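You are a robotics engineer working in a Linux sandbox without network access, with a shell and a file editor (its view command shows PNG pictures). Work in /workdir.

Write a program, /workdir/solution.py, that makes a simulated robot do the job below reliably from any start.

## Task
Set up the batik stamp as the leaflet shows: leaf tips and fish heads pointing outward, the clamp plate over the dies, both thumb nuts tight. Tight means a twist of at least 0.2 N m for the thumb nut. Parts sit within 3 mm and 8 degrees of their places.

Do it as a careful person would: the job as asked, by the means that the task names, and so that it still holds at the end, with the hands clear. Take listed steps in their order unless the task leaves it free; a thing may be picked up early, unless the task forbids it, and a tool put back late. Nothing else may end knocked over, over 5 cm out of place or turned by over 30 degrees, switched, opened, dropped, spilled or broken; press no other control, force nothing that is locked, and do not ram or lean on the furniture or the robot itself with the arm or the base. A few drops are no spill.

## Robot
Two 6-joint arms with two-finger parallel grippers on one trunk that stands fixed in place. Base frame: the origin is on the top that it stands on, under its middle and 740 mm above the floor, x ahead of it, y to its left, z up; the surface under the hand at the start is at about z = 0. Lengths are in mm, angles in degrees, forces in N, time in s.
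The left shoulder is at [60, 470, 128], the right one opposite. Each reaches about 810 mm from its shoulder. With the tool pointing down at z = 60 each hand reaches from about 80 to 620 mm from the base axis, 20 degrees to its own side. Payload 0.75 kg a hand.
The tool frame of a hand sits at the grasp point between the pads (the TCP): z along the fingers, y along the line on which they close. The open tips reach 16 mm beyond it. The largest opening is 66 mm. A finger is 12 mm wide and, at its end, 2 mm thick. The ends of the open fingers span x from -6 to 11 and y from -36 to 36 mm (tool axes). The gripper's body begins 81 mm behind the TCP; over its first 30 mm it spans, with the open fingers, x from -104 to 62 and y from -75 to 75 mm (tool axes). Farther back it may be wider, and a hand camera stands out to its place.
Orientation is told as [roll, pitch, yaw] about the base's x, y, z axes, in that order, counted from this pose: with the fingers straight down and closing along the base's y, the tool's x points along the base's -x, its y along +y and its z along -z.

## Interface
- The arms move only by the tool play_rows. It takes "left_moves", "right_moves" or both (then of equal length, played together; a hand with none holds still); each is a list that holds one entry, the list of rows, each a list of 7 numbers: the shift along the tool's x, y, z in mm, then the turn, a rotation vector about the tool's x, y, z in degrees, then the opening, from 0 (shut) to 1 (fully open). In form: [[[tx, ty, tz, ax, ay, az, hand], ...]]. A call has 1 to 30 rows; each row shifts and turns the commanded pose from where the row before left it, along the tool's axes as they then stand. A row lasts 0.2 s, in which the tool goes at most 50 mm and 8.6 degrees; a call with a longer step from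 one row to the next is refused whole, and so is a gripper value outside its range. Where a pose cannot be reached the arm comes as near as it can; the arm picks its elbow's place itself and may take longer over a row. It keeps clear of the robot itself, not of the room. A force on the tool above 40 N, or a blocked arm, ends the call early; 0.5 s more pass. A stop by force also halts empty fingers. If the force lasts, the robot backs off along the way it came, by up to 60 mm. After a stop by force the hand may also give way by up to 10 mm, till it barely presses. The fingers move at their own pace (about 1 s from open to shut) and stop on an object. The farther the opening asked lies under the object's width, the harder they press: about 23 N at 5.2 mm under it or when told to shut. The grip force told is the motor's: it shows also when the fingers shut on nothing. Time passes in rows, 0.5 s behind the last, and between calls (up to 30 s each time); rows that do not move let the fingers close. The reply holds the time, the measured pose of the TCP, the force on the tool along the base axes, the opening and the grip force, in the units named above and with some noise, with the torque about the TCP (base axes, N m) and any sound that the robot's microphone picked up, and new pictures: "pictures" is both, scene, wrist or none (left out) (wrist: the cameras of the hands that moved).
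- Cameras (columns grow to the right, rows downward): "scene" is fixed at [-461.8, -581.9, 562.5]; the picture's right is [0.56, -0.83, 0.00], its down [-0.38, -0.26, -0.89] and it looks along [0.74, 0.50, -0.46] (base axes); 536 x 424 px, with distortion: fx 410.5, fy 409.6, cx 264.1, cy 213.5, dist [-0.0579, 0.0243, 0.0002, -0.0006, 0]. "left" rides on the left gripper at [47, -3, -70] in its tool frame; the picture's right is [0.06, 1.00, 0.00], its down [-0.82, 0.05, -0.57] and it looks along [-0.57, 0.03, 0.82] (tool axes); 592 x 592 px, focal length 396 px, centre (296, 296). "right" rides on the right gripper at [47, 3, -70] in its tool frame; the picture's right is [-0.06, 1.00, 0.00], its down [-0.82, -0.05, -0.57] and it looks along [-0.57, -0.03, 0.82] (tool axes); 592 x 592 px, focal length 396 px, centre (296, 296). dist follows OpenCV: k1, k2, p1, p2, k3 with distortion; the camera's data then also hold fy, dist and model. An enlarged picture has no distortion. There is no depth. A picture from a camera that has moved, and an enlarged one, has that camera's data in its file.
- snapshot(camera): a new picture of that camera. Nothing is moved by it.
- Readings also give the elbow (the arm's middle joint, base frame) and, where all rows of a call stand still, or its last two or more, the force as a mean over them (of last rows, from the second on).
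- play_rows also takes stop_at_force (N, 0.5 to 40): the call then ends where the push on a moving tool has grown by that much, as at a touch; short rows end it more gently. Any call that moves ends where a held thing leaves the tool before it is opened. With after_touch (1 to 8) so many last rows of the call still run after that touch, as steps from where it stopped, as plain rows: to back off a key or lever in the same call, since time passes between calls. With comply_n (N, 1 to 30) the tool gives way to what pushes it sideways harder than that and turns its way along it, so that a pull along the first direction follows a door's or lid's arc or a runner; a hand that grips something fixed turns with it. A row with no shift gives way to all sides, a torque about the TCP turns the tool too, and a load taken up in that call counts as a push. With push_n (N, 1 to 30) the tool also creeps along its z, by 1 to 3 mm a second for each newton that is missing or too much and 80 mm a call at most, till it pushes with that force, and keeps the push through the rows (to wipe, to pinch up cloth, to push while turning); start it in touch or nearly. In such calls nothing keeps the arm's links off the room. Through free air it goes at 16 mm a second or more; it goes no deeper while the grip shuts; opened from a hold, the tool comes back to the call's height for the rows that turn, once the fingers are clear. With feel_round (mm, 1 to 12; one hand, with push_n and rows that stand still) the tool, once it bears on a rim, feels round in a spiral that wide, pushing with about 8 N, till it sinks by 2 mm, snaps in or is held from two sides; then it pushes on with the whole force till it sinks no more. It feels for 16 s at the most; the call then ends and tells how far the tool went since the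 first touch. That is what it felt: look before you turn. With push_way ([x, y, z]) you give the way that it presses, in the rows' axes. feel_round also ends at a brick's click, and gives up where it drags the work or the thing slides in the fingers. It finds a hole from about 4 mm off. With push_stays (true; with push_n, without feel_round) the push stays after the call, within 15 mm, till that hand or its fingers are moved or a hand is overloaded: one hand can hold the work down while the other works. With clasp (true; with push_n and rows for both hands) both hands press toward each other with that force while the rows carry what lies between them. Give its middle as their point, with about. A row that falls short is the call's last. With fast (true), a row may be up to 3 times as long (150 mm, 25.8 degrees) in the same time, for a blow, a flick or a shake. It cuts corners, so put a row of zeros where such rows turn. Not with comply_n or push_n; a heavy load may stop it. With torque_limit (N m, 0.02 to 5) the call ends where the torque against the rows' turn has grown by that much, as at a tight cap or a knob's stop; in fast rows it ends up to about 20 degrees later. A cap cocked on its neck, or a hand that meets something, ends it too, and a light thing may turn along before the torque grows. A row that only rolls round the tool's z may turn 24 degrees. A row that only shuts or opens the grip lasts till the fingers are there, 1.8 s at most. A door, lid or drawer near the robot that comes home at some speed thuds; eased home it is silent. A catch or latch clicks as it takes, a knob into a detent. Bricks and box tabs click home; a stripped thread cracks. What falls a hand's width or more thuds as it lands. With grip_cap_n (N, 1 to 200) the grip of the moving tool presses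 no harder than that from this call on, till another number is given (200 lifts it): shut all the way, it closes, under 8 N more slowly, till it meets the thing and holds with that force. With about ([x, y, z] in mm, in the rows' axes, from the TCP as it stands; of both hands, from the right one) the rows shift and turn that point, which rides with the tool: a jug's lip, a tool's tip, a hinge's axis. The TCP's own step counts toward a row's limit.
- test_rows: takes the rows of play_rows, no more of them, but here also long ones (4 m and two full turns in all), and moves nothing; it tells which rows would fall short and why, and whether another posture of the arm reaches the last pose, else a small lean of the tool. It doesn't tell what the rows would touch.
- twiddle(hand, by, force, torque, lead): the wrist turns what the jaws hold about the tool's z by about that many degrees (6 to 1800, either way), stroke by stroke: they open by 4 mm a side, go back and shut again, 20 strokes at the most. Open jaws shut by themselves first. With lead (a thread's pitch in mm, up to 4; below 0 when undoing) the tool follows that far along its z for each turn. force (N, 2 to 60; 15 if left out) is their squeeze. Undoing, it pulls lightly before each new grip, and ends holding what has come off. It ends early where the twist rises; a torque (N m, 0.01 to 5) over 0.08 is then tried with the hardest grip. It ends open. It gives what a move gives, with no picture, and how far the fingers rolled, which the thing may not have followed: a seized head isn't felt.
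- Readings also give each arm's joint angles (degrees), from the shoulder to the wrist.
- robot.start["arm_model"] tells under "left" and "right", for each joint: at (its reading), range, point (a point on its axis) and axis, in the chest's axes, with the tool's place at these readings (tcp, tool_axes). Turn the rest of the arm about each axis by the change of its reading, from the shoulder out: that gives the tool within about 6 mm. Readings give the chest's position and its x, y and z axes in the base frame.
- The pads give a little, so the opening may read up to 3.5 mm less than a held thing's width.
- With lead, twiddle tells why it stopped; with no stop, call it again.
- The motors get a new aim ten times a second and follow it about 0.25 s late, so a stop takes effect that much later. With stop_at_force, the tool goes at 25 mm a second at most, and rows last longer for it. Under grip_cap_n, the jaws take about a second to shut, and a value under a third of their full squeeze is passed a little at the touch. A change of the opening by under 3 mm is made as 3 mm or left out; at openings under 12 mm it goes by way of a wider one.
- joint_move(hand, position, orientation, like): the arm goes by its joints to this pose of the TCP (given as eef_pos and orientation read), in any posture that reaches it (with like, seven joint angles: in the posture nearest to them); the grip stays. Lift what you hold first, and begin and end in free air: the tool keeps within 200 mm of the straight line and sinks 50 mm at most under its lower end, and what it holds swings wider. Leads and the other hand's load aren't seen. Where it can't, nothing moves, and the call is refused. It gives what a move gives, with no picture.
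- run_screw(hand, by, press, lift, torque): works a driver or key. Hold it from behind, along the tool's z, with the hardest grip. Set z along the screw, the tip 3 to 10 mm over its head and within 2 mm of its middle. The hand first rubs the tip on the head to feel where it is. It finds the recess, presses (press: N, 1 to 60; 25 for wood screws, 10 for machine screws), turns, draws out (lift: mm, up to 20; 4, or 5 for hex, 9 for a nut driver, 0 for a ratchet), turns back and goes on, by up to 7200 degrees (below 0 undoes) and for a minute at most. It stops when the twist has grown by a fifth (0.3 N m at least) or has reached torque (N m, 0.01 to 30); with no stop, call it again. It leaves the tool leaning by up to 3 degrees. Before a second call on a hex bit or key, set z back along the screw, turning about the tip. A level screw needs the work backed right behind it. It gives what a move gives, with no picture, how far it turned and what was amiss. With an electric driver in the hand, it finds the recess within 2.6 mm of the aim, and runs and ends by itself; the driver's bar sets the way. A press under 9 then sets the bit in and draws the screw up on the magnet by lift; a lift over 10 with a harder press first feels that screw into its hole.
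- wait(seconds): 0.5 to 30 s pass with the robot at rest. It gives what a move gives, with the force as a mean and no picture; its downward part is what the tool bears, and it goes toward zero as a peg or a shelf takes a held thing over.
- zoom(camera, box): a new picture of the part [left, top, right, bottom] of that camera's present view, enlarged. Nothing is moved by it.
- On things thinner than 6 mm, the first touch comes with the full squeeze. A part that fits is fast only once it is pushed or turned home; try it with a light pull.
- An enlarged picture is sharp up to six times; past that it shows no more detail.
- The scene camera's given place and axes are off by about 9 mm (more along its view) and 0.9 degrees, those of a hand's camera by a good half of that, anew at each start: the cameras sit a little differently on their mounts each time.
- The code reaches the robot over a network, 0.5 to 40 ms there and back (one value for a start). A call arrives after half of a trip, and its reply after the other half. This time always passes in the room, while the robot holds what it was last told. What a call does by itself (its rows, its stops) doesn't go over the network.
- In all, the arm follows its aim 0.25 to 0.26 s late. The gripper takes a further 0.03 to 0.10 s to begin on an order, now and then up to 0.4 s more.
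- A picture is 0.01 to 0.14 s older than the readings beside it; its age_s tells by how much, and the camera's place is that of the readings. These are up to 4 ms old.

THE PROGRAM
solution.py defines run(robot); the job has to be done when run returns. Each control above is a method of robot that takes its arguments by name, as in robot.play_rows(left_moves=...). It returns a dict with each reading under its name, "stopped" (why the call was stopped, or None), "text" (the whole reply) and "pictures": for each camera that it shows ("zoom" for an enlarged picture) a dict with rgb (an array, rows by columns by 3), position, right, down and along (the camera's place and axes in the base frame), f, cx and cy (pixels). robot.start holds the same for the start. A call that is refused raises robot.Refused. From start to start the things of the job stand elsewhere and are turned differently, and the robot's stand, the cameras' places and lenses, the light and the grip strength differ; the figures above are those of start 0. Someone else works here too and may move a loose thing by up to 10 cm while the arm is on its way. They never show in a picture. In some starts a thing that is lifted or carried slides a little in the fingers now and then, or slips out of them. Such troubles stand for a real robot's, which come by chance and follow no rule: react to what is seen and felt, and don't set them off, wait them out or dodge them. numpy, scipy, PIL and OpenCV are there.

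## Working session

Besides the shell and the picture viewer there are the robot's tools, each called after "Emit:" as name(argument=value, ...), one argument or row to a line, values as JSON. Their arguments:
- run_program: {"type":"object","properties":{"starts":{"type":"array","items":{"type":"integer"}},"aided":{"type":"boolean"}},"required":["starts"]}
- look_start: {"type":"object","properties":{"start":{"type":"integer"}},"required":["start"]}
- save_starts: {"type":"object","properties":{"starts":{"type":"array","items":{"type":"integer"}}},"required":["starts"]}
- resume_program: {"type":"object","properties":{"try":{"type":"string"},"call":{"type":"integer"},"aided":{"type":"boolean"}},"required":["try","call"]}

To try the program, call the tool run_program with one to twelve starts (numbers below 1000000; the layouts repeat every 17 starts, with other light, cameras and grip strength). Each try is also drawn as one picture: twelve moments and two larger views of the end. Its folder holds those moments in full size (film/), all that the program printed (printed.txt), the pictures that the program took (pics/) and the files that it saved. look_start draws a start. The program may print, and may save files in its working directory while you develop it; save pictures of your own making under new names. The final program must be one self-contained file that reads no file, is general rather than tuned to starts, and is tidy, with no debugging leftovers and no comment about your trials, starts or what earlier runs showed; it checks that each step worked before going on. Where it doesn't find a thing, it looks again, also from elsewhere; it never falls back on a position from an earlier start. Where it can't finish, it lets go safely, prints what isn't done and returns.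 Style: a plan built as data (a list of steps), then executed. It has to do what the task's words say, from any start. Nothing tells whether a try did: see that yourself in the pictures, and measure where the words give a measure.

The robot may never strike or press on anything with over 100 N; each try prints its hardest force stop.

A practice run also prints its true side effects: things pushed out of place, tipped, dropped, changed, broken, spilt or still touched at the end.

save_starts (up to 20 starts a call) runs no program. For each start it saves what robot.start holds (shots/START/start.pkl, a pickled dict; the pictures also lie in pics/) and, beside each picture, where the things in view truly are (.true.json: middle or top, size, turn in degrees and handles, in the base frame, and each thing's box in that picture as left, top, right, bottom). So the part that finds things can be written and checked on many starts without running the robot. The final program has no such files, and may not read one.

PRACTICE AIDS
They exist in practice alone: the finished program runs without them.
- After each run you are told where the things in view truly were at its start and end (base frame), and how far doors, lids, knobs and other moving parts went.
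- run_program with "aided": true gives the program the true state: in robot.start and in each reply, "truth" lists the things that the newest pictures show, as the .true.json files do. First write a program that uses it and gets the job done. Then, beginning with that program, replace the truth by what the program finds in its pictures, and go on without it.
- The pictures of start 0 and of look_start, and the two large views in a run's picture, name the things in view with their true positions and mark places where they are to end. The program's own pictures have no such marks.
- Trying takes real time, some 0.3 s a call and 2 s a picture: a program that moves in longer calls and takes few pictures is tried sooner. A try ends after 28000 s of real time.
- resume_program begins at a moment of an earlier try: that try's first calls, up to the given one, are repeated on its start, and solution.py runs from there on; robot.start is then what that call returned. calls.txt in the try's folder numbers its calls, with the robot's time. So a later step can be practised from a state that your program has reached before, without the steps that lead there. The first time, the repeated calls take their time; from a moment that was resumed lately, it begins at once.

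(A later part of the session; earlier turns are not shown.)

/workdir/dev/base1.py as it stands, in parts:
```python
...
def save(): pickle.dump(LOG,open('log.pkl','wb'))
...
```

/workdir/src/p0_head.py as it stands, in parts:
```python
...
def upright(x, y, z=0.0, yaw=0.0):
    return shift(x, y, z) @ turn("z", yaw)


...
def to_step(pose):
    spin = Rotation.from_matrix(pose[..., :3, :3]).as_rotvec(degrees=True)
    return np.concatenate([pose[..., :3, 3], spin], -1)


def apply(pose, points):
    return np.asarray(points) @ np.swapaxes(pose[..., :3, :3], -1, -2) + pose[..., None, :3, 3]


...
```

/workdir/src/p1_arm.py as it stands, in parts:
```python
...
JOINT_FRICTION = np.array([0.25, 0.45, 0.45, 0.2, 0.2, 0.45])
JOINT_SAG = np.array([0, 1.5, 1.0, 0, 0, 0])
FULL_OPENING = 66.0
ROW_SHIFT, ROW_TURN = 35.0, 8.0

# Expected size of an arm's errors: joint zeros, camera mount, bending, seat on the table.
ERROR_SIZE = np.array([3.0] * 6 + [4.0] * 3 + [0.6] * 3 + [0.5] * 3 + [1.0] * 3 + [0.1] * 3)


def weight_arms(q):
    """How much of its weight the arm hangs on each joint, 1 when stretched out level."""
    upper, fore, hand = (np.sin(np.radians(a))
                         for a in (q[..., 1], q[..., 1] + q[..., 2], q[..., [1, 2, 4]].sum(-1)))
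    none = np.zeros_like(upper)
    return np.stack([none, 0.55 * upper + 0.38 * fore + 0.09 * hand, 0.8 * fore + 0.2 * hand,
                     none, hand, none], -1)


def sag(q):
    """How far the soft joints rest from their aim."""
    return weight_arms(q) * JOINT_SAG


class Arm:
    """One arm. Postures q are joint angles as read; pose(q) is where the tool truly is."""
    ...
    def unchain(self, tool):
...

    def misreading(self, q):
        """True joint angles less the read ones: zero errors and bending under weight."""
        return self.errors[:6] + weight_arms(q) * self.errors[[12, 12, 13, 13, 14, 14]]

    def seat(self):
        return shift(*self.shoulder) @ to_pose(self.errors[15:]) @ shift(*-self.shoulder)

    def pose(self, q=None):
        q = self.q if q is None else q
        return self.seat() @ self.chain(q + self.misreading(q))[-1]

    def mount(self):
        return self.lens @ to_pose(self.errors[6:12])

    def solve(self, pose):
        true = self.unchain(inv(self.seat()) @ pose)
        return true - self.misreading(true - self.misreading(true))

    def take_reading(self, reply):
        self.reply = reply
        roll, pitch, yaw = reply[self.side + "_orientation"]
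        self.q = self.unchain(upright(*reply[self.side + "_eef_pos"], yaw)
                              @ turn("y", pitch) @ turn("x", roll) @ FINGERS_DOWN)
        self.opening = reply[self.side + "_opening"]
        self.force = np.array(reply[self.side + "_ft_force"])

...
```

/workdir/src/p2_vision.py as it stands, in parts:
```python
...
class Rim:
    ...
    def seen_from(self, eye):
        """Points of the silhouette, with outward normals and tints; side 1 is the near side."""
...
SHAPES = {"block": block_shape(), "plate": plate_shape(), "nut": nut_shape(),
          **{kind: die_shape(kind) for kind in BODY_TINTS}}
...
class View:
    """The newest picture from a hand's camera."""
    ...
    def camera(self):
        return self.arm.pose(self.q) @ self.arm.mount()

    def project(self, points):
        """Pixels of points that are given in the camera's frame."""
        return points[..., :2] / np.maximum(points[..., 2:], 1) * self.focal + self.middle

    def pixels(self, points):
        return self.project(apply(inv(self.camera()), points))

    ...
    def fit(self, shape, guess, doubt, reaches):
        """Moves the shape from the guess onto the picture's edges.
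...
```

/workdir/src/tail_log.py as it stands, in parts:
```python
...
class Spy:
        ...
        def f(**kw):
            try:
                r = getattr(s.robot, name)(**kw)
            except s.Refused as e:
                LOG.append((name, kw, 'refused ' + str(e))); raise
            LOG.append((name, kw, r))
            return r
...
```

View /tmp/m.png

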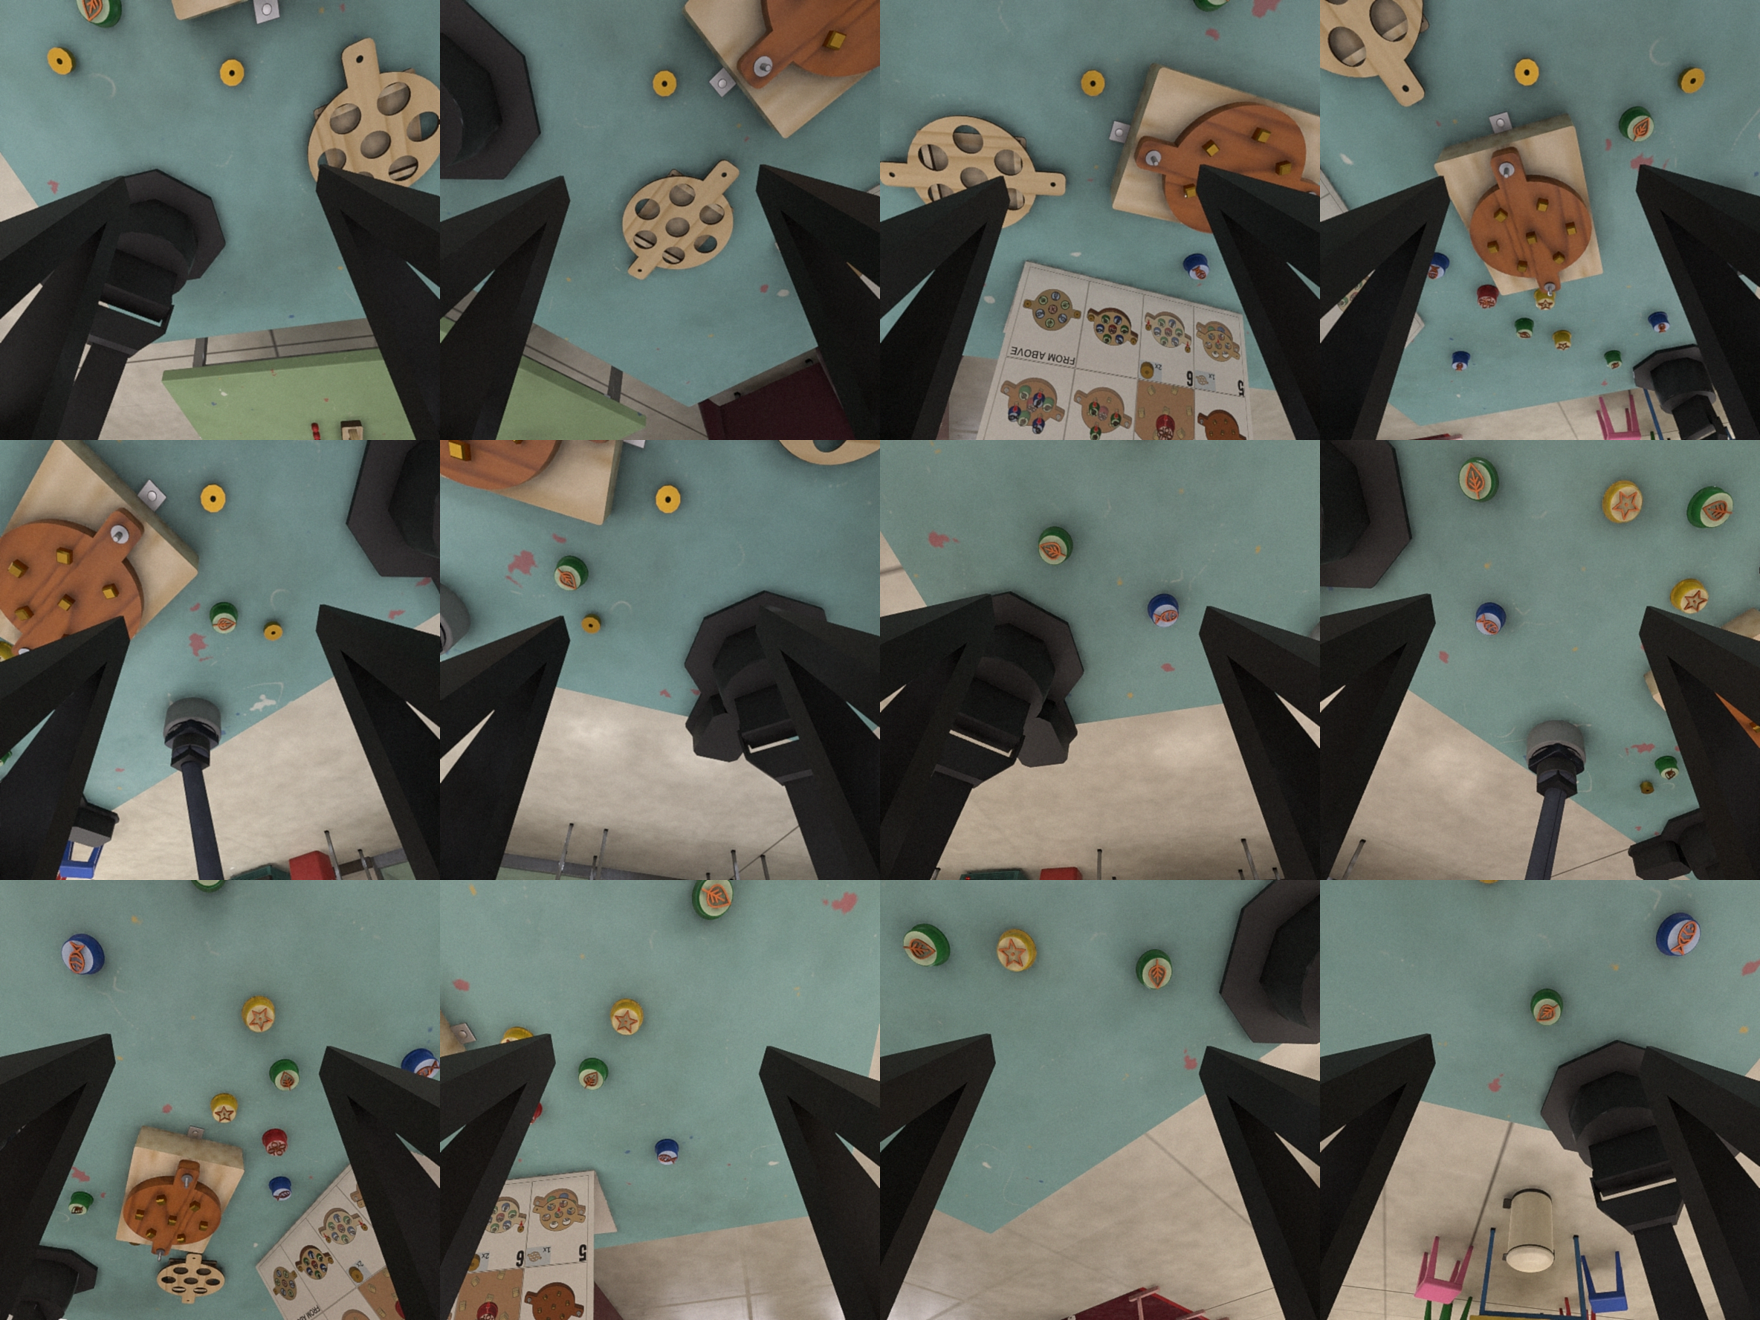

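View /tmp/m2.png

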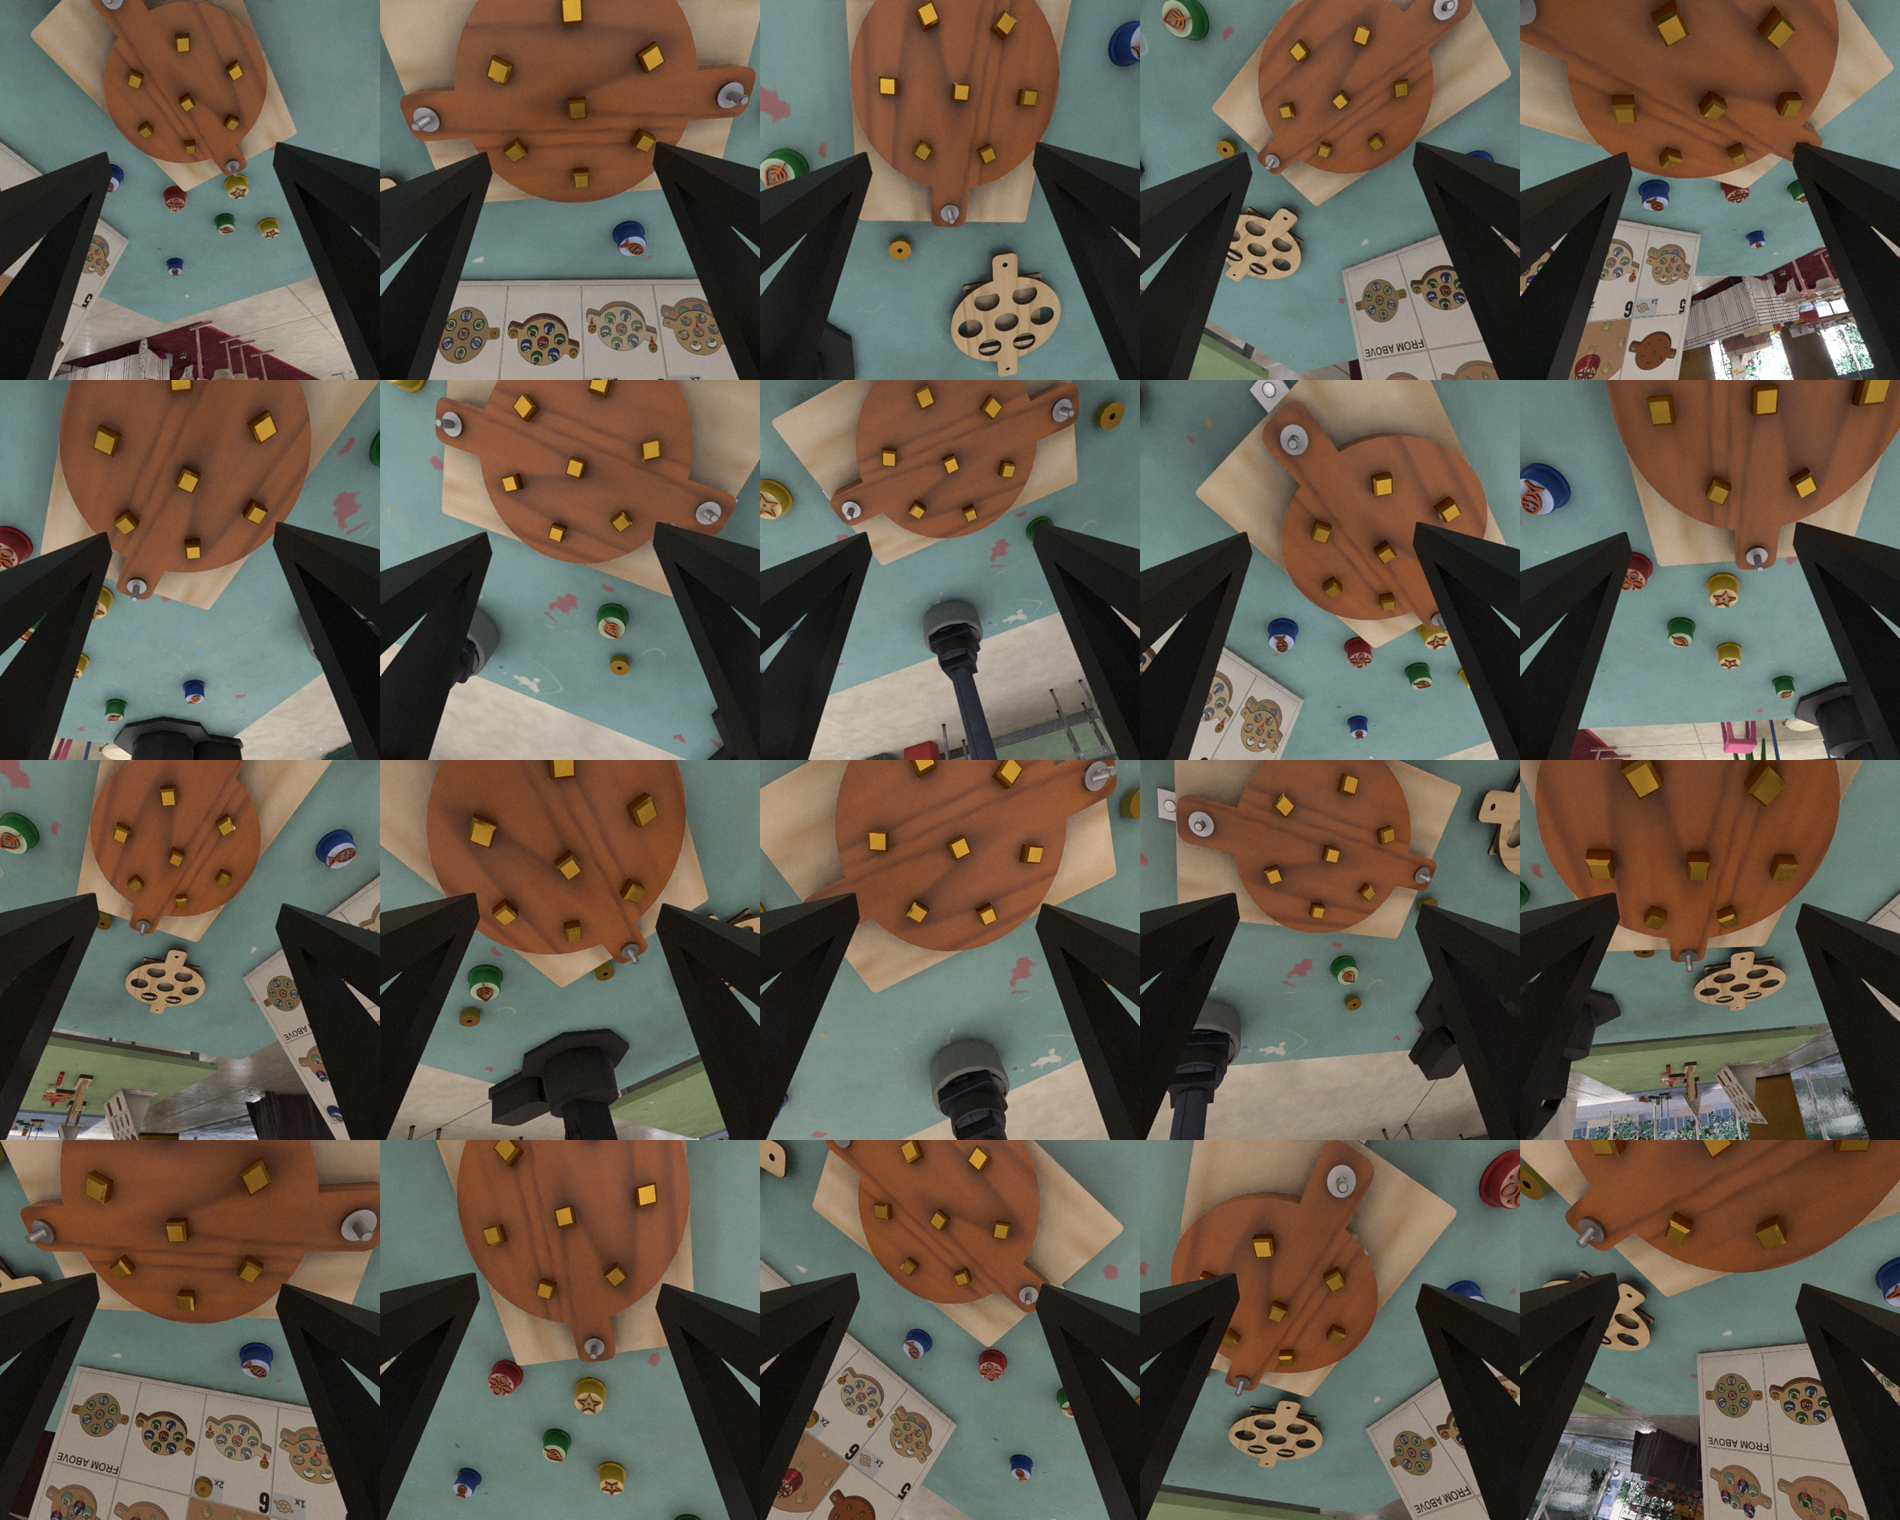

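```bash
cd /workdir && cat > dev/h.py <<'EOF'
import pickle,sys,time,os,numpy as np,cv2
from PIL import Image
_src=''.join(open('/workdir/src/'+f).read() for f in sorted(os.listdir('/workdir/src')) if f.startswith('p') and f.endswith('.py'))
open('/tmp/lib_all.py','w').write(_src)
sys.path.insert(0,'/tmp')
from lib_all import *
import lib_all as LIB
np.set_printoptions(precision=2,suppress=True,linewidth=200)
class Fake:
    class Refused(Exception):pass
    def __init__(s,start): s.start=start
def load(path):
    L=pickle.load(open(path+'/log.pkl','rb'))
    rb=Fake(L[0][2]);arms={s:Arm(rb,s) for s in('left','right')}
    views=[]
    for i,(n,k,r) in enumerate(L):
        if i==0 or isinstance(r,str): continue
        for s in arms:
            if s in r.get('pictures',{}):
                arms[s].take_reading(r);v=View(arms[s]);v.tag=k.get('tag');v.truth=r.get('truth',[]);v.i=i;views.append(v)
    return L,arms,views
def truths(L):
    out=[]
    for n,k,r in L:
        if isinstance(r,str):continue
        for t in r.get('truth',[]):
            if not any(o['name']==t['name'] and o['centre']==t['centre'] for o in out): out.append(t)
    return out
def tpose(t):
    c=t['centre'];z=t['foot_top_z'][0]
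    if t['name']=='stamp block': z=0
    return upright(c[0],c[1],z,t['yaw']+90)
def draw(v,items,scale=2,mask=False,base=None):
    im=np.uint8(v.rgb) if base is None else base
    if mask: im=im.copy();im[v.clear==0]=im[v.clear==0]//2+[60,0,60]
    im=cv2.resize(im,None,fx=scale,fy=scale,interpolation=cv2.INTER_CUBIC).copy()
    for shape,pose,c in items:
        place=inv(v.camera())@pose
        rows=np.vstack([r.seen_from(inv(place)[:3,3]) for r in shape])
        for u,w in v.project(apply(place,rows[:,:3])):
            if abs(u)<5000 and abs(w)<5000: cv2.circle(im,(int(round((u+.5)*scale-.5)),int(round((w+.5)*scale-.5))),1,c,-1)
    return im
def crop(im,v,p,half,scale=2):
    u,w=((v.pixels(np.array([p]))[0]+.5)*scale).astype(int);h=half*scale
    im=cv2.copyMakeBorder(im,h,h,h,h,cv2.BORDER_CONSTANT)
    u=np.clip(u,0,592*scale);w=np.clip(w,0,592*scale)
    return im[w:w+2*h,u:u+2*h]
def tile(ims,cols,out):
    h=max(i.shape[0] for i in ims);w=max(i.shape[1] for i in ims);rows=(len(ims)+cols-1)//cols
    M=np.zeros((h*rows,w*cols,3),np.uint8)
    for k,i in enumerate(ims): M[(k//cols)*h:(k//cols)*h+i.shape[0],(k%cols)*w:(k%cols)*w+i.shape[1]]=i
    Image.fromarray(M).save(out)
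STARTS=[21,22,23,25,28,30,32,33]
EOF
cat > dev/b1.py <<'EOF'
from h import *
L,arms,views=load('/workdir/runs/013_start21')
B=tpose([t for t in truths(L) if t['name']=='stamp block'][0])
ims=[]
for v in views:
    if v.tag!='block': continue
    t=time.time()
    m=v.fit(SHAPES['block'],B,[15]*3+[4]*3,[40,25,12,6,3,2])
    print(v.arm.side,to_step(inv(B)@m.pose),m.found,round(m.share,2),round(time.time()-t,3))
    ims.append(draw(v,[(SHAPES['block'],B,(255,0,0)),(SHAPES['block'],m.pose,(0,255,0))],1,True))
tile(ims[::2][:9],3,'/tmp/m.png')
EOF
cd dev && python b1.py
```

```text
right [15.78  2.81 -4.48 -1.23 -3.02 -0.27] 327 0.79 0.04
right [12.68 -0.07 -6.32 -1.45 -2.82  0.22] 260 0.73 0.034
right [ 9.46 -2.27 -5.61 -1.17 -2.35  0.38] 257 0.77 0.031
right [13.82 -3.8  -6.02 -1.44 -2.85 -0.69] 312 0.79 0.034
right [ 8.68  6.05 -2.86 -1.03 -2.47  0.77] 251 0.87 0.031
right [ 6.73  4.39 -6.11 -0.92 -3.06  0.14] 234 0.76 0.031
right [ 4.9   1.32 -5.69 -0.66 -2.49  0.28] 257 0.75 0.032
right [ 7.14  1.3  -6.86 -0.86 -2.93 -0.68] 300 0.76 0.038
right [11.34  2.25 -7.48 -1.5  -2.88  0.41] 309 0.8 0.038
right [ 8.23  5.83 -6.72 -0.98 -3.08  0.08] 186 0.78 0.03
left [-6.8  -8.37  2.08 -1.46  0.05 -1.96] 291 0.77 0.036
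left [-2.82 -4.61  1.03 -1.24  0.39 -1.71] 250 0.84 0.032
left [-1.6  -7.29  2.07 -0.84  0.18 -1.74] 236 0.76 0.034
left [-2.7  -6.97  2.23 -1.14  0.18 -1.81] 320 0.76 0.035
left [-3.19 -3.55  1.35 -1.29 -0.06 -1.35] 244 0.8 0.033
left [-4.98 -7.42  1.8  -1.43 -0.16 -1.61] 245 0.75 0.035
left [-3.08 -9.55  2.17 -0.86 -0.34 -1.67] 242 0.79 0.033
left [ -4.92 -10.28   2.58  -1.15  -0.4   -1.7 ] 276 0.82 0.034
left [-7.03 -6.32  2.74 -1.53  0.39 -1.75] 311 0.75 0.039
left [-2.73 -4.42  0.74 -1.38 -0.37 -1.5 ] 157 0.74 0.03
```

View /tmp/m.png

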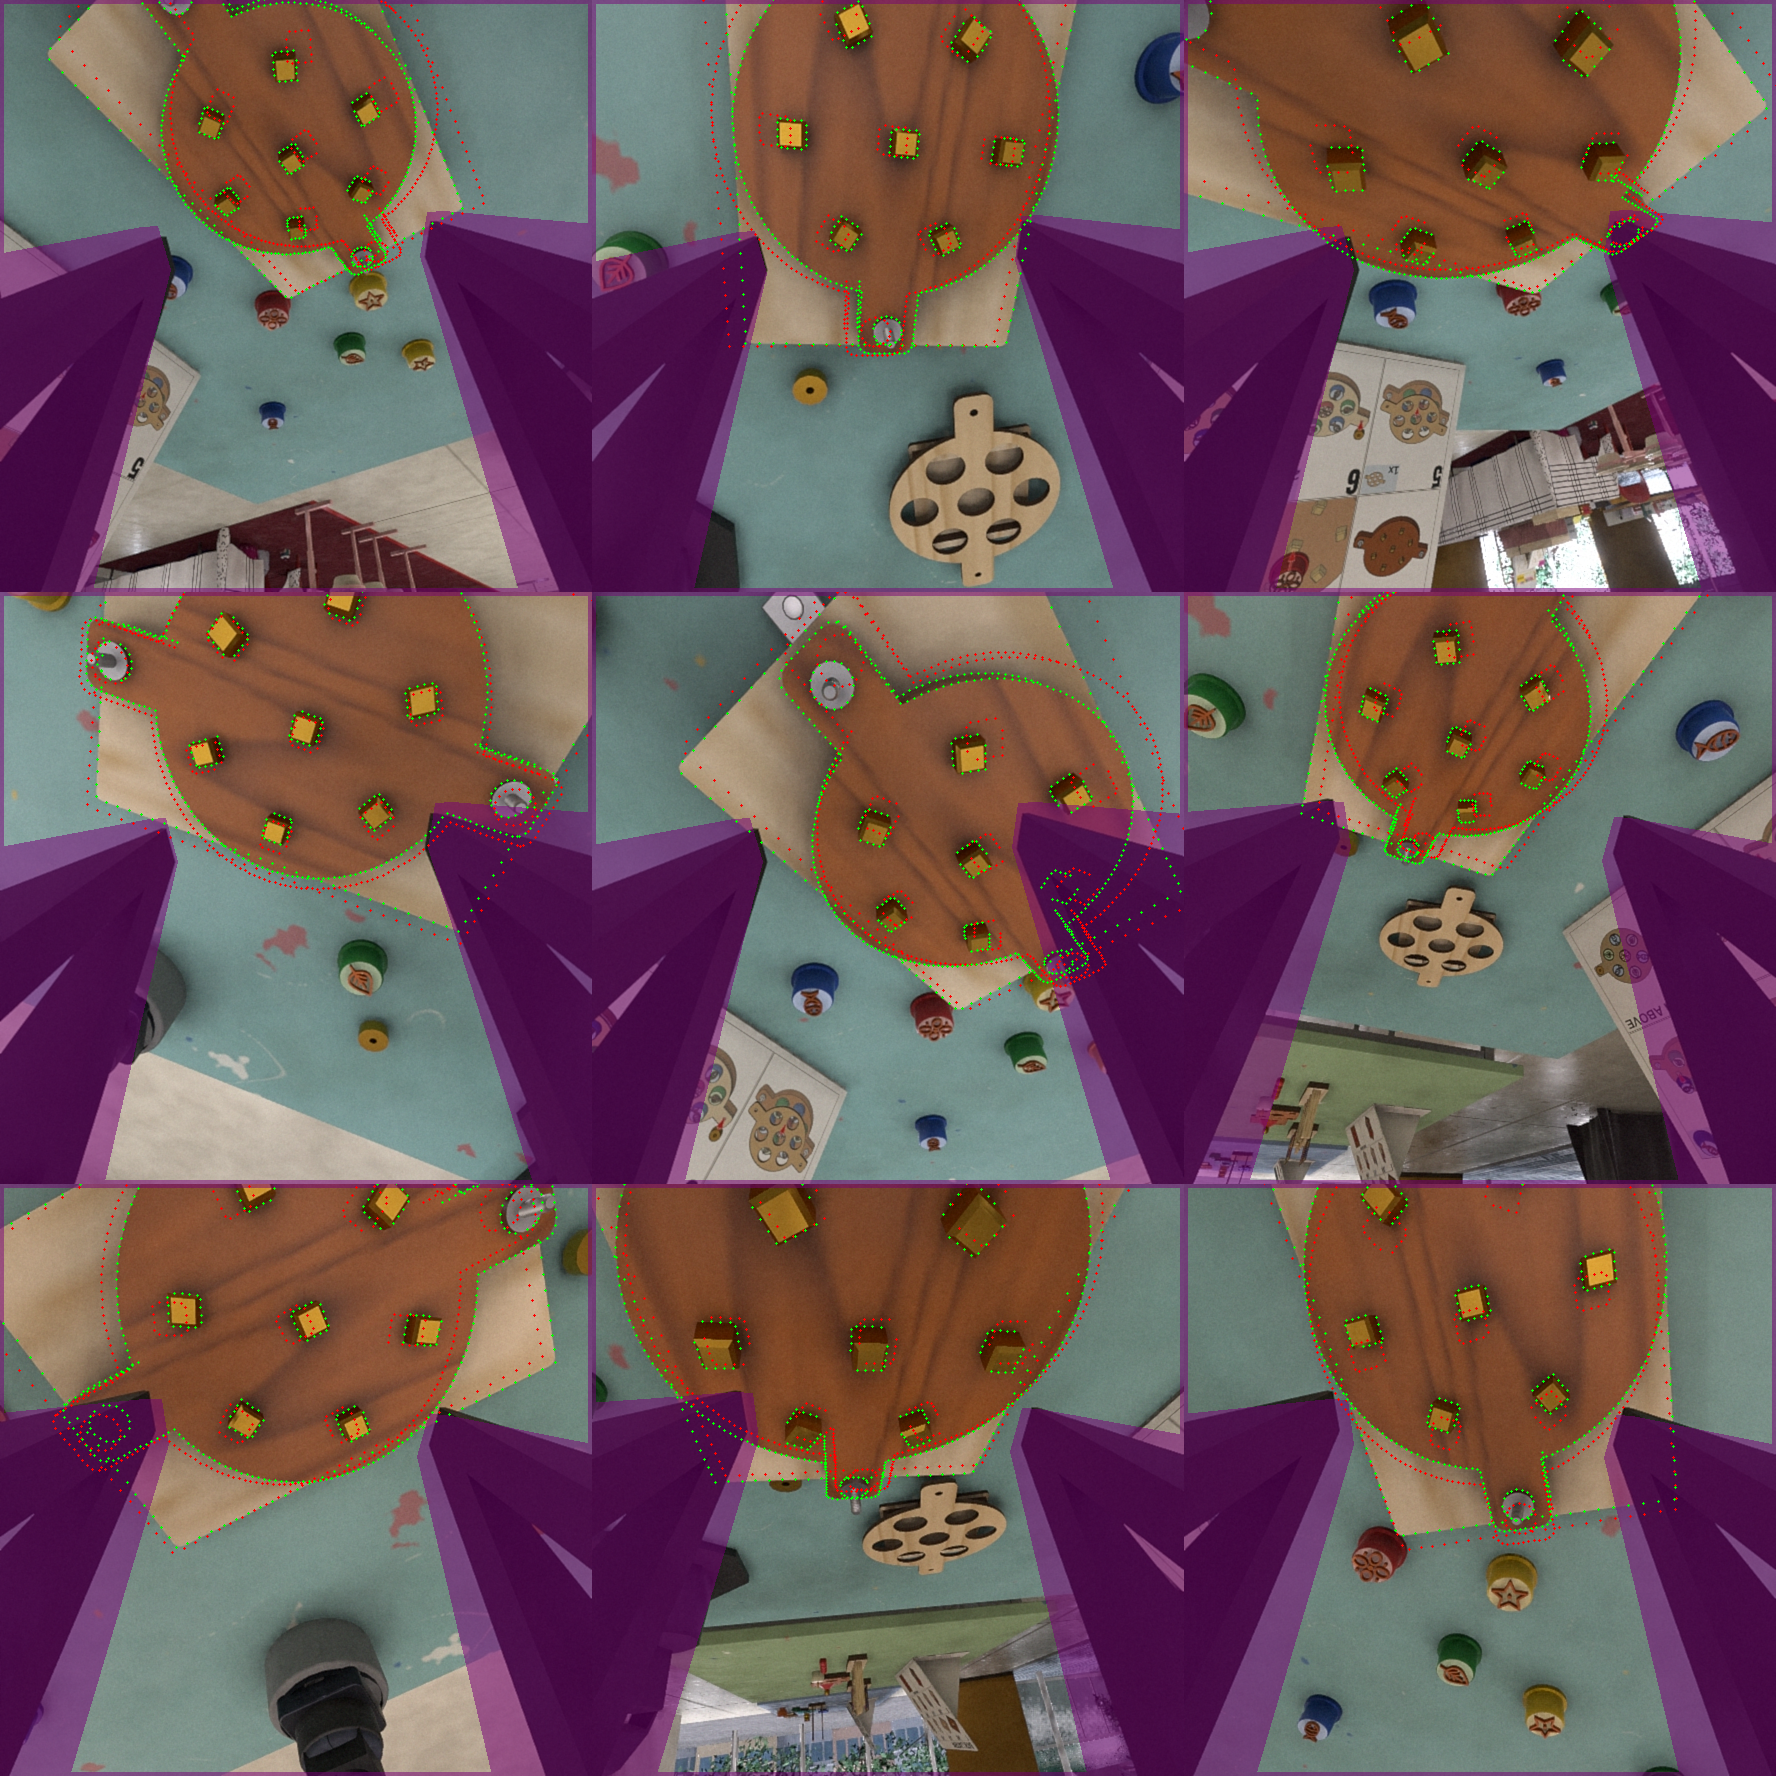

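```bash
cd /workdir/dev && cat > b2.py <<'EOF'
from h import *
def sightings(views,B):
    out=[]
    for v in views:
        m=v.fit(SHAPES['block'],B,[15]*3+[4]*3,[40,25,12,6,3,2])
        if m.found>80 and m.share>.55:
            m=v.fit(SHAPES['block'],m.pose,[15]*3+[4]*3,[3,2])
            out.append((v,inv(v.camera())@m.pose,m.information))
    return out
def calib(arms,S,B0,floor=(.15,.06),k=4,size=ERROR_SIZE,fixB=False):
    sides=list(arms);n=len(size)
    data={}
    for s in sides:
        T=[x for x in S if x[0].arm.side==s]
        W=np.array([np.linalg.cholesky(inv(k*inv(x[2])+np.diag([floor[0]**2]*3+[floor[1]**2]*3))).T for x in T])
        data[s]=(np.array([x[0].q for x in T]),inv(np.array([x[1] for x in T])),W)
    def res(p,raw=False):
        B=B0@upright(p[0],p[1],0,p[2]) if not fixB else B0
        r=[p[3:],p[:3]/100];R=[]
        for i,s in enumerate(sides):
            A=arms[s];A.errors=p[3+i*n:3+(i+1)*n]*size
            q,Mi,W=data[s]
            d=to_step(Mi@inv(A.pose(q)@A.mount())@B)
            R.append(d)
            r.append((W@d[...,None]).ravel())
        return R if raw else np.concatenate(r)
    sol=least_squares(res,np.zeros(3+2*n),loss='soft_l1',f_scale=2)
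    R=res(sol.x,True)
    return B0@upright(sol.x[0],sol.x[1],0,sol.x[2]),R,sol
if __name__=='__main__':
  for st in STARTS:
    L,arms,views=load('/workdir/runs/013_start%d'%st)
    B=tpose([t for t in truths(L) if t['name']=='stamp block'][0])
    S=sightings(views,B)
    t=time.time()
    Bf,R,sol=calib(arms,S,B)
    print(st,len(S),'block err',to_step(inv(B)@Bf)[[0,1,5]],'cost',round(2*sol.cost/len(sol.fun),2),round(time.time()-t,1))
    for s,r in zip(arms,R): print('  ',s,'rms',np.sqrt((r**2).mean(0)),arms[s].errors)
EOF
python b2.py
```

```text
21 26 block err [-3.4   1.51  0.01] cost 0.39 0.6
   left rms [0.14 0.35 0.23 0.07 0.1  0.04] [-0.45 -0.35 -0.07  1.31  1.35 -1.96  0.15  0.89  3.42  0.22  0.19  0.04  0.1   0.02  0.   -0.01  1.14 -0.23 -0.06  0.29 -0.  ]
   right rms [0.25 0.2  0.36 0.1  0.2  0.05] [-0.82 -0.36  0.12  2.69  0.69 -0.97 -1.   -0.78 -5.99  0.03  0.23  0.14  0.12 -0.02  0.    0.01 -1.14  0.03  0.16  0.28 -0.  ]
22 26 block err [1.19 1.62 0.07] cost 0.27 0.7
   left rms [0.32 0.42 0.54 0.1  0.18 0.04] [-0.73  0.18 -0.07  2.62 -0.17  0.45 -0.18 -0.74  2.1   0.4   0.1   0.09 -0.02  0.08  0.03 -0.01 -0.85 -0.08  0.01 -0.04 -0.  ]
   right rms [0.16 0.23 0.29 0.12 0.13 0.06] [-0.47  0.08 -0.03  1.34 -0.41 -0.96  1.49  4.41 -6.43  0.42 -0.19 -0.21  0.05  0.11  0.08  0.01  0.85  0.34  0.   -0.13 -0.  ]
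23 26 block err [-0.15  0.23  0.3 ] cost 0.27 0.8
   left rms [0.33 0.26 0.62 0.16 0.16 0.07] [ 0.71 -0.05  0.17 -1.39  0.7   1.71  0.97 -2.22  1.52  0.04 -0.34 -0.17 -0.   -0.22 -0.05  0.01  0.    0.51 -0.05  0.08  0.  ]
   right rms [0.3  0.17 0.61 0.15 0.07 0.07] [ 0.67 -0.02  0.22 -0.97 -0.89  1.26  2.   -0.95  0.19 -0.18  0.1   0.09 -0.09 -0.21  0.03 -0.01 -0.   -0.12  0.07  0.1   0.  ]
25 22 block err [5.69 3.57 0.75] cost 0.28 0.8
   left rms [0.12 0.23 0.22 0.09 0.09 0.02] [ 0.56 -0.01  0.29  0.67  0.78  0.08  3.58  4.35  2.01 -0.23 -0.03 -0.09  0.36 -0.15  0.34  0.01  0.4  -0.06  0.02 -0.36  0.  ]
   right rms [0.17 0.07 0.11 0.05 0.15 0.03] [ 0.48 -0.31 -0.25  1.68 -3.02 -2.31 -1.38  1.1  -6.21 -0.05 -0.09 -0.14  0.13  0.05  0.07 -0.01 -0.4   0.33  0.06  0.25  0.  ]
28 24 block err [-0.7  -0.87  0.61] cost 0.35 0.5
   left rms [0.12 0.19 0.13 0.04 0.06 0.03] [ 1.17 -0.01 -0.2  -1.87  2.27 -1.13  1.26  2.58  3.64  0.62  0.11 -0.01 -0.07 -0.32  0.08  0.02 -0.22 -0.35 -0.04  0.23  0.  ]
   right rms [0.31 0.24 0.47 0.13 0.21 0.04] [ 1.6   0.16  0.22 -3.31 -1.42  2.22  2.06  5.03  4.29 -0.11 -0.28 -0.14  0.16  0.11 -0.1  -0.02  0.22  0.09 -0.05 -0.29  0.  ]
30 24 block err [ 0.73 -0.72  0.18] cost 0.49 0.9
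   left rms [0.3  0.15 0.37 0.07 0.17 0.03] [-0.41  0.27 -0.29  1.69  0.46  0.33 -3.75  2.92 -7.36  0.41  0.11  0.17  0.05  0.1   0.11  0.01 -2.62 -0.03  0.   -0.14 -0.  ]
   right rms [0.29 0.17 0.26 0.12 0.22 0.06] [ 1.61  0.38 -0.1  -4.85 -0.87 -3.02  0.46  1.41 -5.36 -0.31  0.24  0.02 -0.04  0.24 -0.03 -0.01  2.62  0.12 -0.07 -0.22  0.  ]
32 25 block err [-5.65  1.16  0.07] cost 0.28 0.7
   left rms [0.13 0.3  0.25 0.07 0.08 0.02] [-0.86  0.6  -0.03  2.82  1.89 -0.59  0.99  1.3   2.92 -0.2   0.14  0.05 -0.01 -0.02  0.2  -0.   -1.31 -0.11  0.07 -0.37 -0.  ]
   right rms [0.18 0.17 0.27 0.08 0.13 0.04] [ 0.27 -0.41  0.07 -0.19  1.45  0.52 -2.32  1.04 -0.9  -0.44 -0.14 -0.02  0.17  0.15  0.07  0.    1.31 -0.04  0.08  0.17  0.  ]
33 26 block err [ 1.61 -1.82  0.05] cost 0.28 0.6
   left rms [0.09 0.17 0.17 0.06 0.08 0.02] [ 0.81 -0.38 -0.02 -2.22 -0.35  3.06  1.55  0.96 -1.08  0.29 -0.08  0.04  0.21  0.25 -0.07  0.01  0.12  0.22 -0.01 -0.    0.  ]
   right rms [0.3  0.17 0.34 0.12 0.18 0.05] [ 0.76  0.28 -0.25 -2.54 -0.11  1.15 -1.76  2.12 -6.88  0.25  0.05  0.13  0.18  0.13  0.04 -0.01 -0.12  0.39 -0.08 -0.2   0.  ]
```

```bash
cd /workdir/dev && cat > b3.py <<'EOF'
from b2 import *
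def calib2(arms,S,B0,sz,floor=(.15,.06),k=4,fixB=False):
    # sz: 6 zeros, 6 mount, 3 flex, 6 seat, 3 links, 1 zscale, 6 gain, 12 cyc
    sides=list(arms);n=len(sz);data={};act=np.flatnonzero(sz>0);m=len(act)
    for s in sides:
        T=[x for x in S if x[0].arm.side==s]
        W=np.array([np.linalg.cholesky(inv(k*inv(x[2])+np.diag([floor[0]**2]*3+[floor[1]**2]*3))).T for x in T])
        data[s]=(np.array([x[0].q for x in T]),np.array([x[1] for x in T]),W,arms[s].links.copy())
    def res(p,raw=False):
        B=B0@upright(p[0],p[1],0,p[2]) if not fixB else B0
        r=[p[3:],p[:3]/100];R=[];E=[]
        for i,s in enumerate(sides):
            e=np.zeros(n);e[act]=p[3+i*m:3+(i+1)*m]*sz[act];E.append(e)
            A=arms[s];A.errors=e[:21]
            q,M,W,l0=data[s]
            A.links=l0+e[21:24]
            M=M.copy();M[:,2,3]*=1+e[24]/100
            qq=q+e[25:31]*q/100+e[31:37]*np.sin(np.radians(q))+e[37:43]*np.cos(np.radians(q))
            d=to_step(inv(M)@inv(A.pose(qq)@A.mount())@B)
            A.links=l0
            R.append(d);r.append((W@d[...,None]).ravel())
        return (R,E) if raw else np.concatenate(r)
    sol=least_squares(res,np.zeros(3+2*m),loss='soft_l1',f_scale=2)
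    R,E=res(sol.x,True)
    J=sol.jac;ev=sol.cost+.5*np.linalg.slogdet(J.T@J)[1]
    return B0@upright(sol.x[0],sol.x[1],0,sol.x[2]),R,E,sol,ev
D={}
for st in STARTS:
    L,arms,views=load('/workdir/runs/013_start%d'%st)
    B=tpose([t for t in truths(L) if t['name']=='stamp block'][0])
    D[st]=(arms,sightings(views,B),B)
def mk(zero=2,mount=(4,.4),flex=.5,seat=(1,.1),link=0,zs=0,gain=0,cyc=0):
    return np.r_[[zero]*6,[mount[0]]*3,[mount[1]]*3,[flex]*3,[seat[0]]*3,[seat[1]]*3,[link]*3,zs,[gain]*6,[cyc]*12]
for name,sz in dict(base=mk(),noflex=mk(flex=0),noseat=mk(seat=(0,0)),bigseat=mk(seat=(3,.4)),link=mk(link=2),linknoseat=mk(link=2,seat=(0,0)),zs=mk(zs=1),gain=mk(gain=1),gainnoseat=mk(gain=1,seat=(0,0)),cyc=mk(cyc=.3),all=mk(link=2,zs=1,gain=1,cyc=.3,seat=(2,.3))).items():
    tot=0;be=[];EE=[]
    for st,(arms,S,B) in D.items():
        Bf,R,E,sol,ev=calib2(arms,S,B,sz,floor=(.08,.03));tot+=ev;be.append(to_step(inv(B)@Bf)[[0,1,5]]);EE+=E
    EE=np.array(EE)
    print(name,round(tot),'block rms',np.sqrt((np.array(be)**2).mean(0)));print('     ',np.sqrt((EE**2).mean(0))[sz>0])
    if name=='all':print(EE.mean(0))
EOF
python b3.py
```

```text
base 1318 block rms [3.18 1.67 0.36]
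      [0.86 0.32 0.19 2.28 1.31 1.63 1.86 2.48 4.46 0.31 0.17 0.11 0.16 0.2  0.12 0.02 1.21 0.35 0.07 0.25 0.  ]
noflex 1284 block rms [3.18 1.72 0.37]
      [0.86 0.29 0.17 2.28 1.32 1.63 1.86 2.64 4.54 0.31 0.17 0.11 0.02 1.26 0.54 0.08 0.25 0.  ]
noseat 1540 block rms [3.65 1.66 0.38]
      [0.82 0.81 0.76 2.33 1.3  1.66 1.88 2.75 4.76 0.31 0.17 0.11 0.44 0.52 0.2 ]
bigseat 1317 block rms [3.15 1.7  0.35]
      [0.82 0.31 0.19 2.27 1.32 1.63 1.86 2.49 4.37 0.31 0.17 0.11 0.16 0.2  0.12 0.19 1.32 0.73 0.2  0.29 0.03]
link 1346 block rms [3.23 1.77 0.36]
      [0.85 0.28 0.31 2.29 1.31 1.63 1.85 2.3  3.84 0.3  0.17 0.11 0.21 0.27 0.12 0.02 1.12 0.35 0.07 0.24 0.   0.35 0.59 0.76]
linknoseat 1503 block rms [3.74 2.24 0.37]
      [0.83 0.48 0.52 2.35 1.3  1.65 1.87 2.42 3.89 0.3  0.17 0.11 0.32 0.4  0.15 0.73 0.84 0.78]
zs 1344 block rms [3.2  1.64 0.36]
      [0.86 0.35 0.21 2.28 1.32 1.63 1.86 2.47 4.42 0.31 0.17 0.11 0.18 0.26 0.12 0.02 1.2  0.34 0.07 0.25 0.   0.12]
gain 1455 block rms [3.24 1.71 0.36]
      [0.95 0.3  0.27 2.29 1.2  1.63 1.85 2.53 4.4  0.31 0.17 0.11 0.24 0.25 0.16 0.02 0.91 0.25 0.07 0.25 0.   0.19 0.21 0.13 0.17 0.16 0.02]
gainnoseat 1603 block rms [3.72 1.76 0.37]
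      [1.05 0.49 0.55 2.36 1.25 1.64 1.85 2.57 4.51 0.31 0.17 0.11 0.41 0.37 0.16 0.34 0.45 0.17 0.19 0.25 0.02]
cyc 1442 block rms [3.21 1.71 0.36]
      [0.85 0.29 0.24 2.26 1.26 1.62 1.85 2.48 4.35 0.31 0.17 0.11 0.15 0.21 0.14 0.02 0.97 0.22 0.08 0.23 0.   0.07 0.07 0.13 0.03 0.13 0.02 0.08 0.15 0.1  0.04 0.08 0.01]
all 1563 block rms [3.17 1.78 0.34]
      [0.83 0.29 0.29 2.24 1.16 1.63 1.85 2.16 3.65 0.31 0.17 0.11 0.14 0.21 0.12 0.08 0.89 0.55 0.16 0.26 0.02 0.44 0.89 0.71 0.21 0.12 0.11 0.16 0.16 0.16 0.03 0.05 0.06 0.11 0.02 0.11 0.03 0.04 0.12
 0.09 0.04 0.04 0.02]
[ 0.33 -0.14  0.04 -0.17  0.21  0.01  0.25  1.06 -0.93  0.08  0.01  0.    0.1   0.07  0.05 -0.   -0.    0.18  0.01 -0.02  0.01  0.17  0.6  -0.29  0.14 -0.02  0.08 -0.02 -0.01 -0.01  0.01  0.    0.04
 -0.05 -0.   -0.04 -0.01  0.01  0.06 -0.04 -0.    0.01 -0.  ]
```

```bash
cd /workdir && python - <<'EOF'
import re
s=open('src/p1_arm.py').read()
s=s.replace('''# Expected size of an arm's errors: joint zeros, camera mount, bending, seat on the table.
ERROR_SIZE = np.array([3.0] * 6 + [4.0] * 3 + [0.6] * 3 + [0.5] * 3 + [1.0] * 3 + [0.1] * 3)


def weight_arms(q):
    """How much of its weight the arm hangs on each joint, 1 when stretched out level."""
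    upper, fore, hand = (np.sin(np.radians(a))
                         for a in (q[..., 1], q[..., 1] + q[..., 2], q[..., [1, 2, 4]].sum(-1)))
    none = np.zeros_like(upper)
    return np.stack([none, 0.55 * upper + 0.38 * fore + 0.09 * hand, 0.8 * fore + 0.2 * hand,
                     none, hand, none], -1)


def sag(q):
    """How far the soft joints rest from their aim."""
    return weight_arms(q) * JOINT_SAG
''','''# Expected size of an arm's errors: joint zeros, camera mount, seat on the table.
ERROR_SIZE = np.array([1.5, 0.7, 0.7, 2.5, 2.5, 2.5] + [4.0] * 3 + [0.4] * 3 + [2.0] * 3 + [0.25] * 3)


def sag(q):
    """How far the soft joints rest from their aim under the arm's weight."""
    slopes = np.sin(np.radians(np.cumsum(q[..., [1, 2, 4]], -1)))
    return slopes @ np.array([[0, 0.83, 0, 0, 0, 0], [0, 0.57, 0.8, 0, 0, 0], [0, 0.13, 0.2, 0, 0, 0]])
''')
s=s.replace('JOINT_SAG = np.array([0, 1.5, 1.0, 0, 0, 0])\n','')
s=s.replace('''    def misreading(self, q):
        """True joint angles less the read ones: zero errors and bending under weight."""
        return self.errors[:6] + weight_arms(q) * self.errors[[12, 12, 13, 13, 14, 14]]

''','')
s=s.replace('self.errors[15:]','self.errors[12:]').replace('q + self.misreading(q))','q + self.errors[:6])')
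s=s.replace('''        true = self.unchain(inv(self.seat()) @ pose)
        return true - self.misreading(true - self.misreading(true))''','''        return self.unchain(inv(self.seat()) @ pose) - self.errors[:6]''')
open('src/p1_arm.py','w').write(s)
EOF
cd dev && cat > b4.py <<'EOF'
from b2 import *
ims=[];CAL={}
for st in STARTS:
    L,arms,views=load('/workdir/runs/013_start%d'%st)
    B=tpose([t for t in truths(L) if t['name']=='stamp block'][0])
    S=sightings(views,B)
    Bf,R,sol=calib(arms,S,B,floor=(.08,.03))
    CAL[st]=(Bf,{s:arms[s].errors for s in arms})
    for s in arms:
        vs=[v for v in views if v.arm.side==s]
        v=vs[0];A=v.arm
        mean=np.uint8(np.clip(np.mean([x.rgb for x in vs],0)*2,0,255))
        sc=6;im=cv2.resize(mean,None,fx=sc,fy=sc,interpolation=cv2.INTER_CUBIC).copy()
        for sg in(1,-1):
            P=np.array([[x,sg*(33+o),16] for x in(-3,7) for o in(0,2)],float)
            uv=v.project(apply(inv(A.mount()),P))
            for u,w in uv: cv2.circle(im,(int(round((u+.5)*sc-.5)),int(round((w+.5)*sc-.5))),2,(255,0,0),-1)
            u,w=((uv.mean(0)+.5)*sc).astype(int)
            ims.append(im[w-110:w+110,u-110:u+110])
pickle.dump(CAL,open('cal.pkl','wb'))
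tile(ims,8,'/tmp/m.png')
EOF
python b4.py
```

```text
(no output)
```

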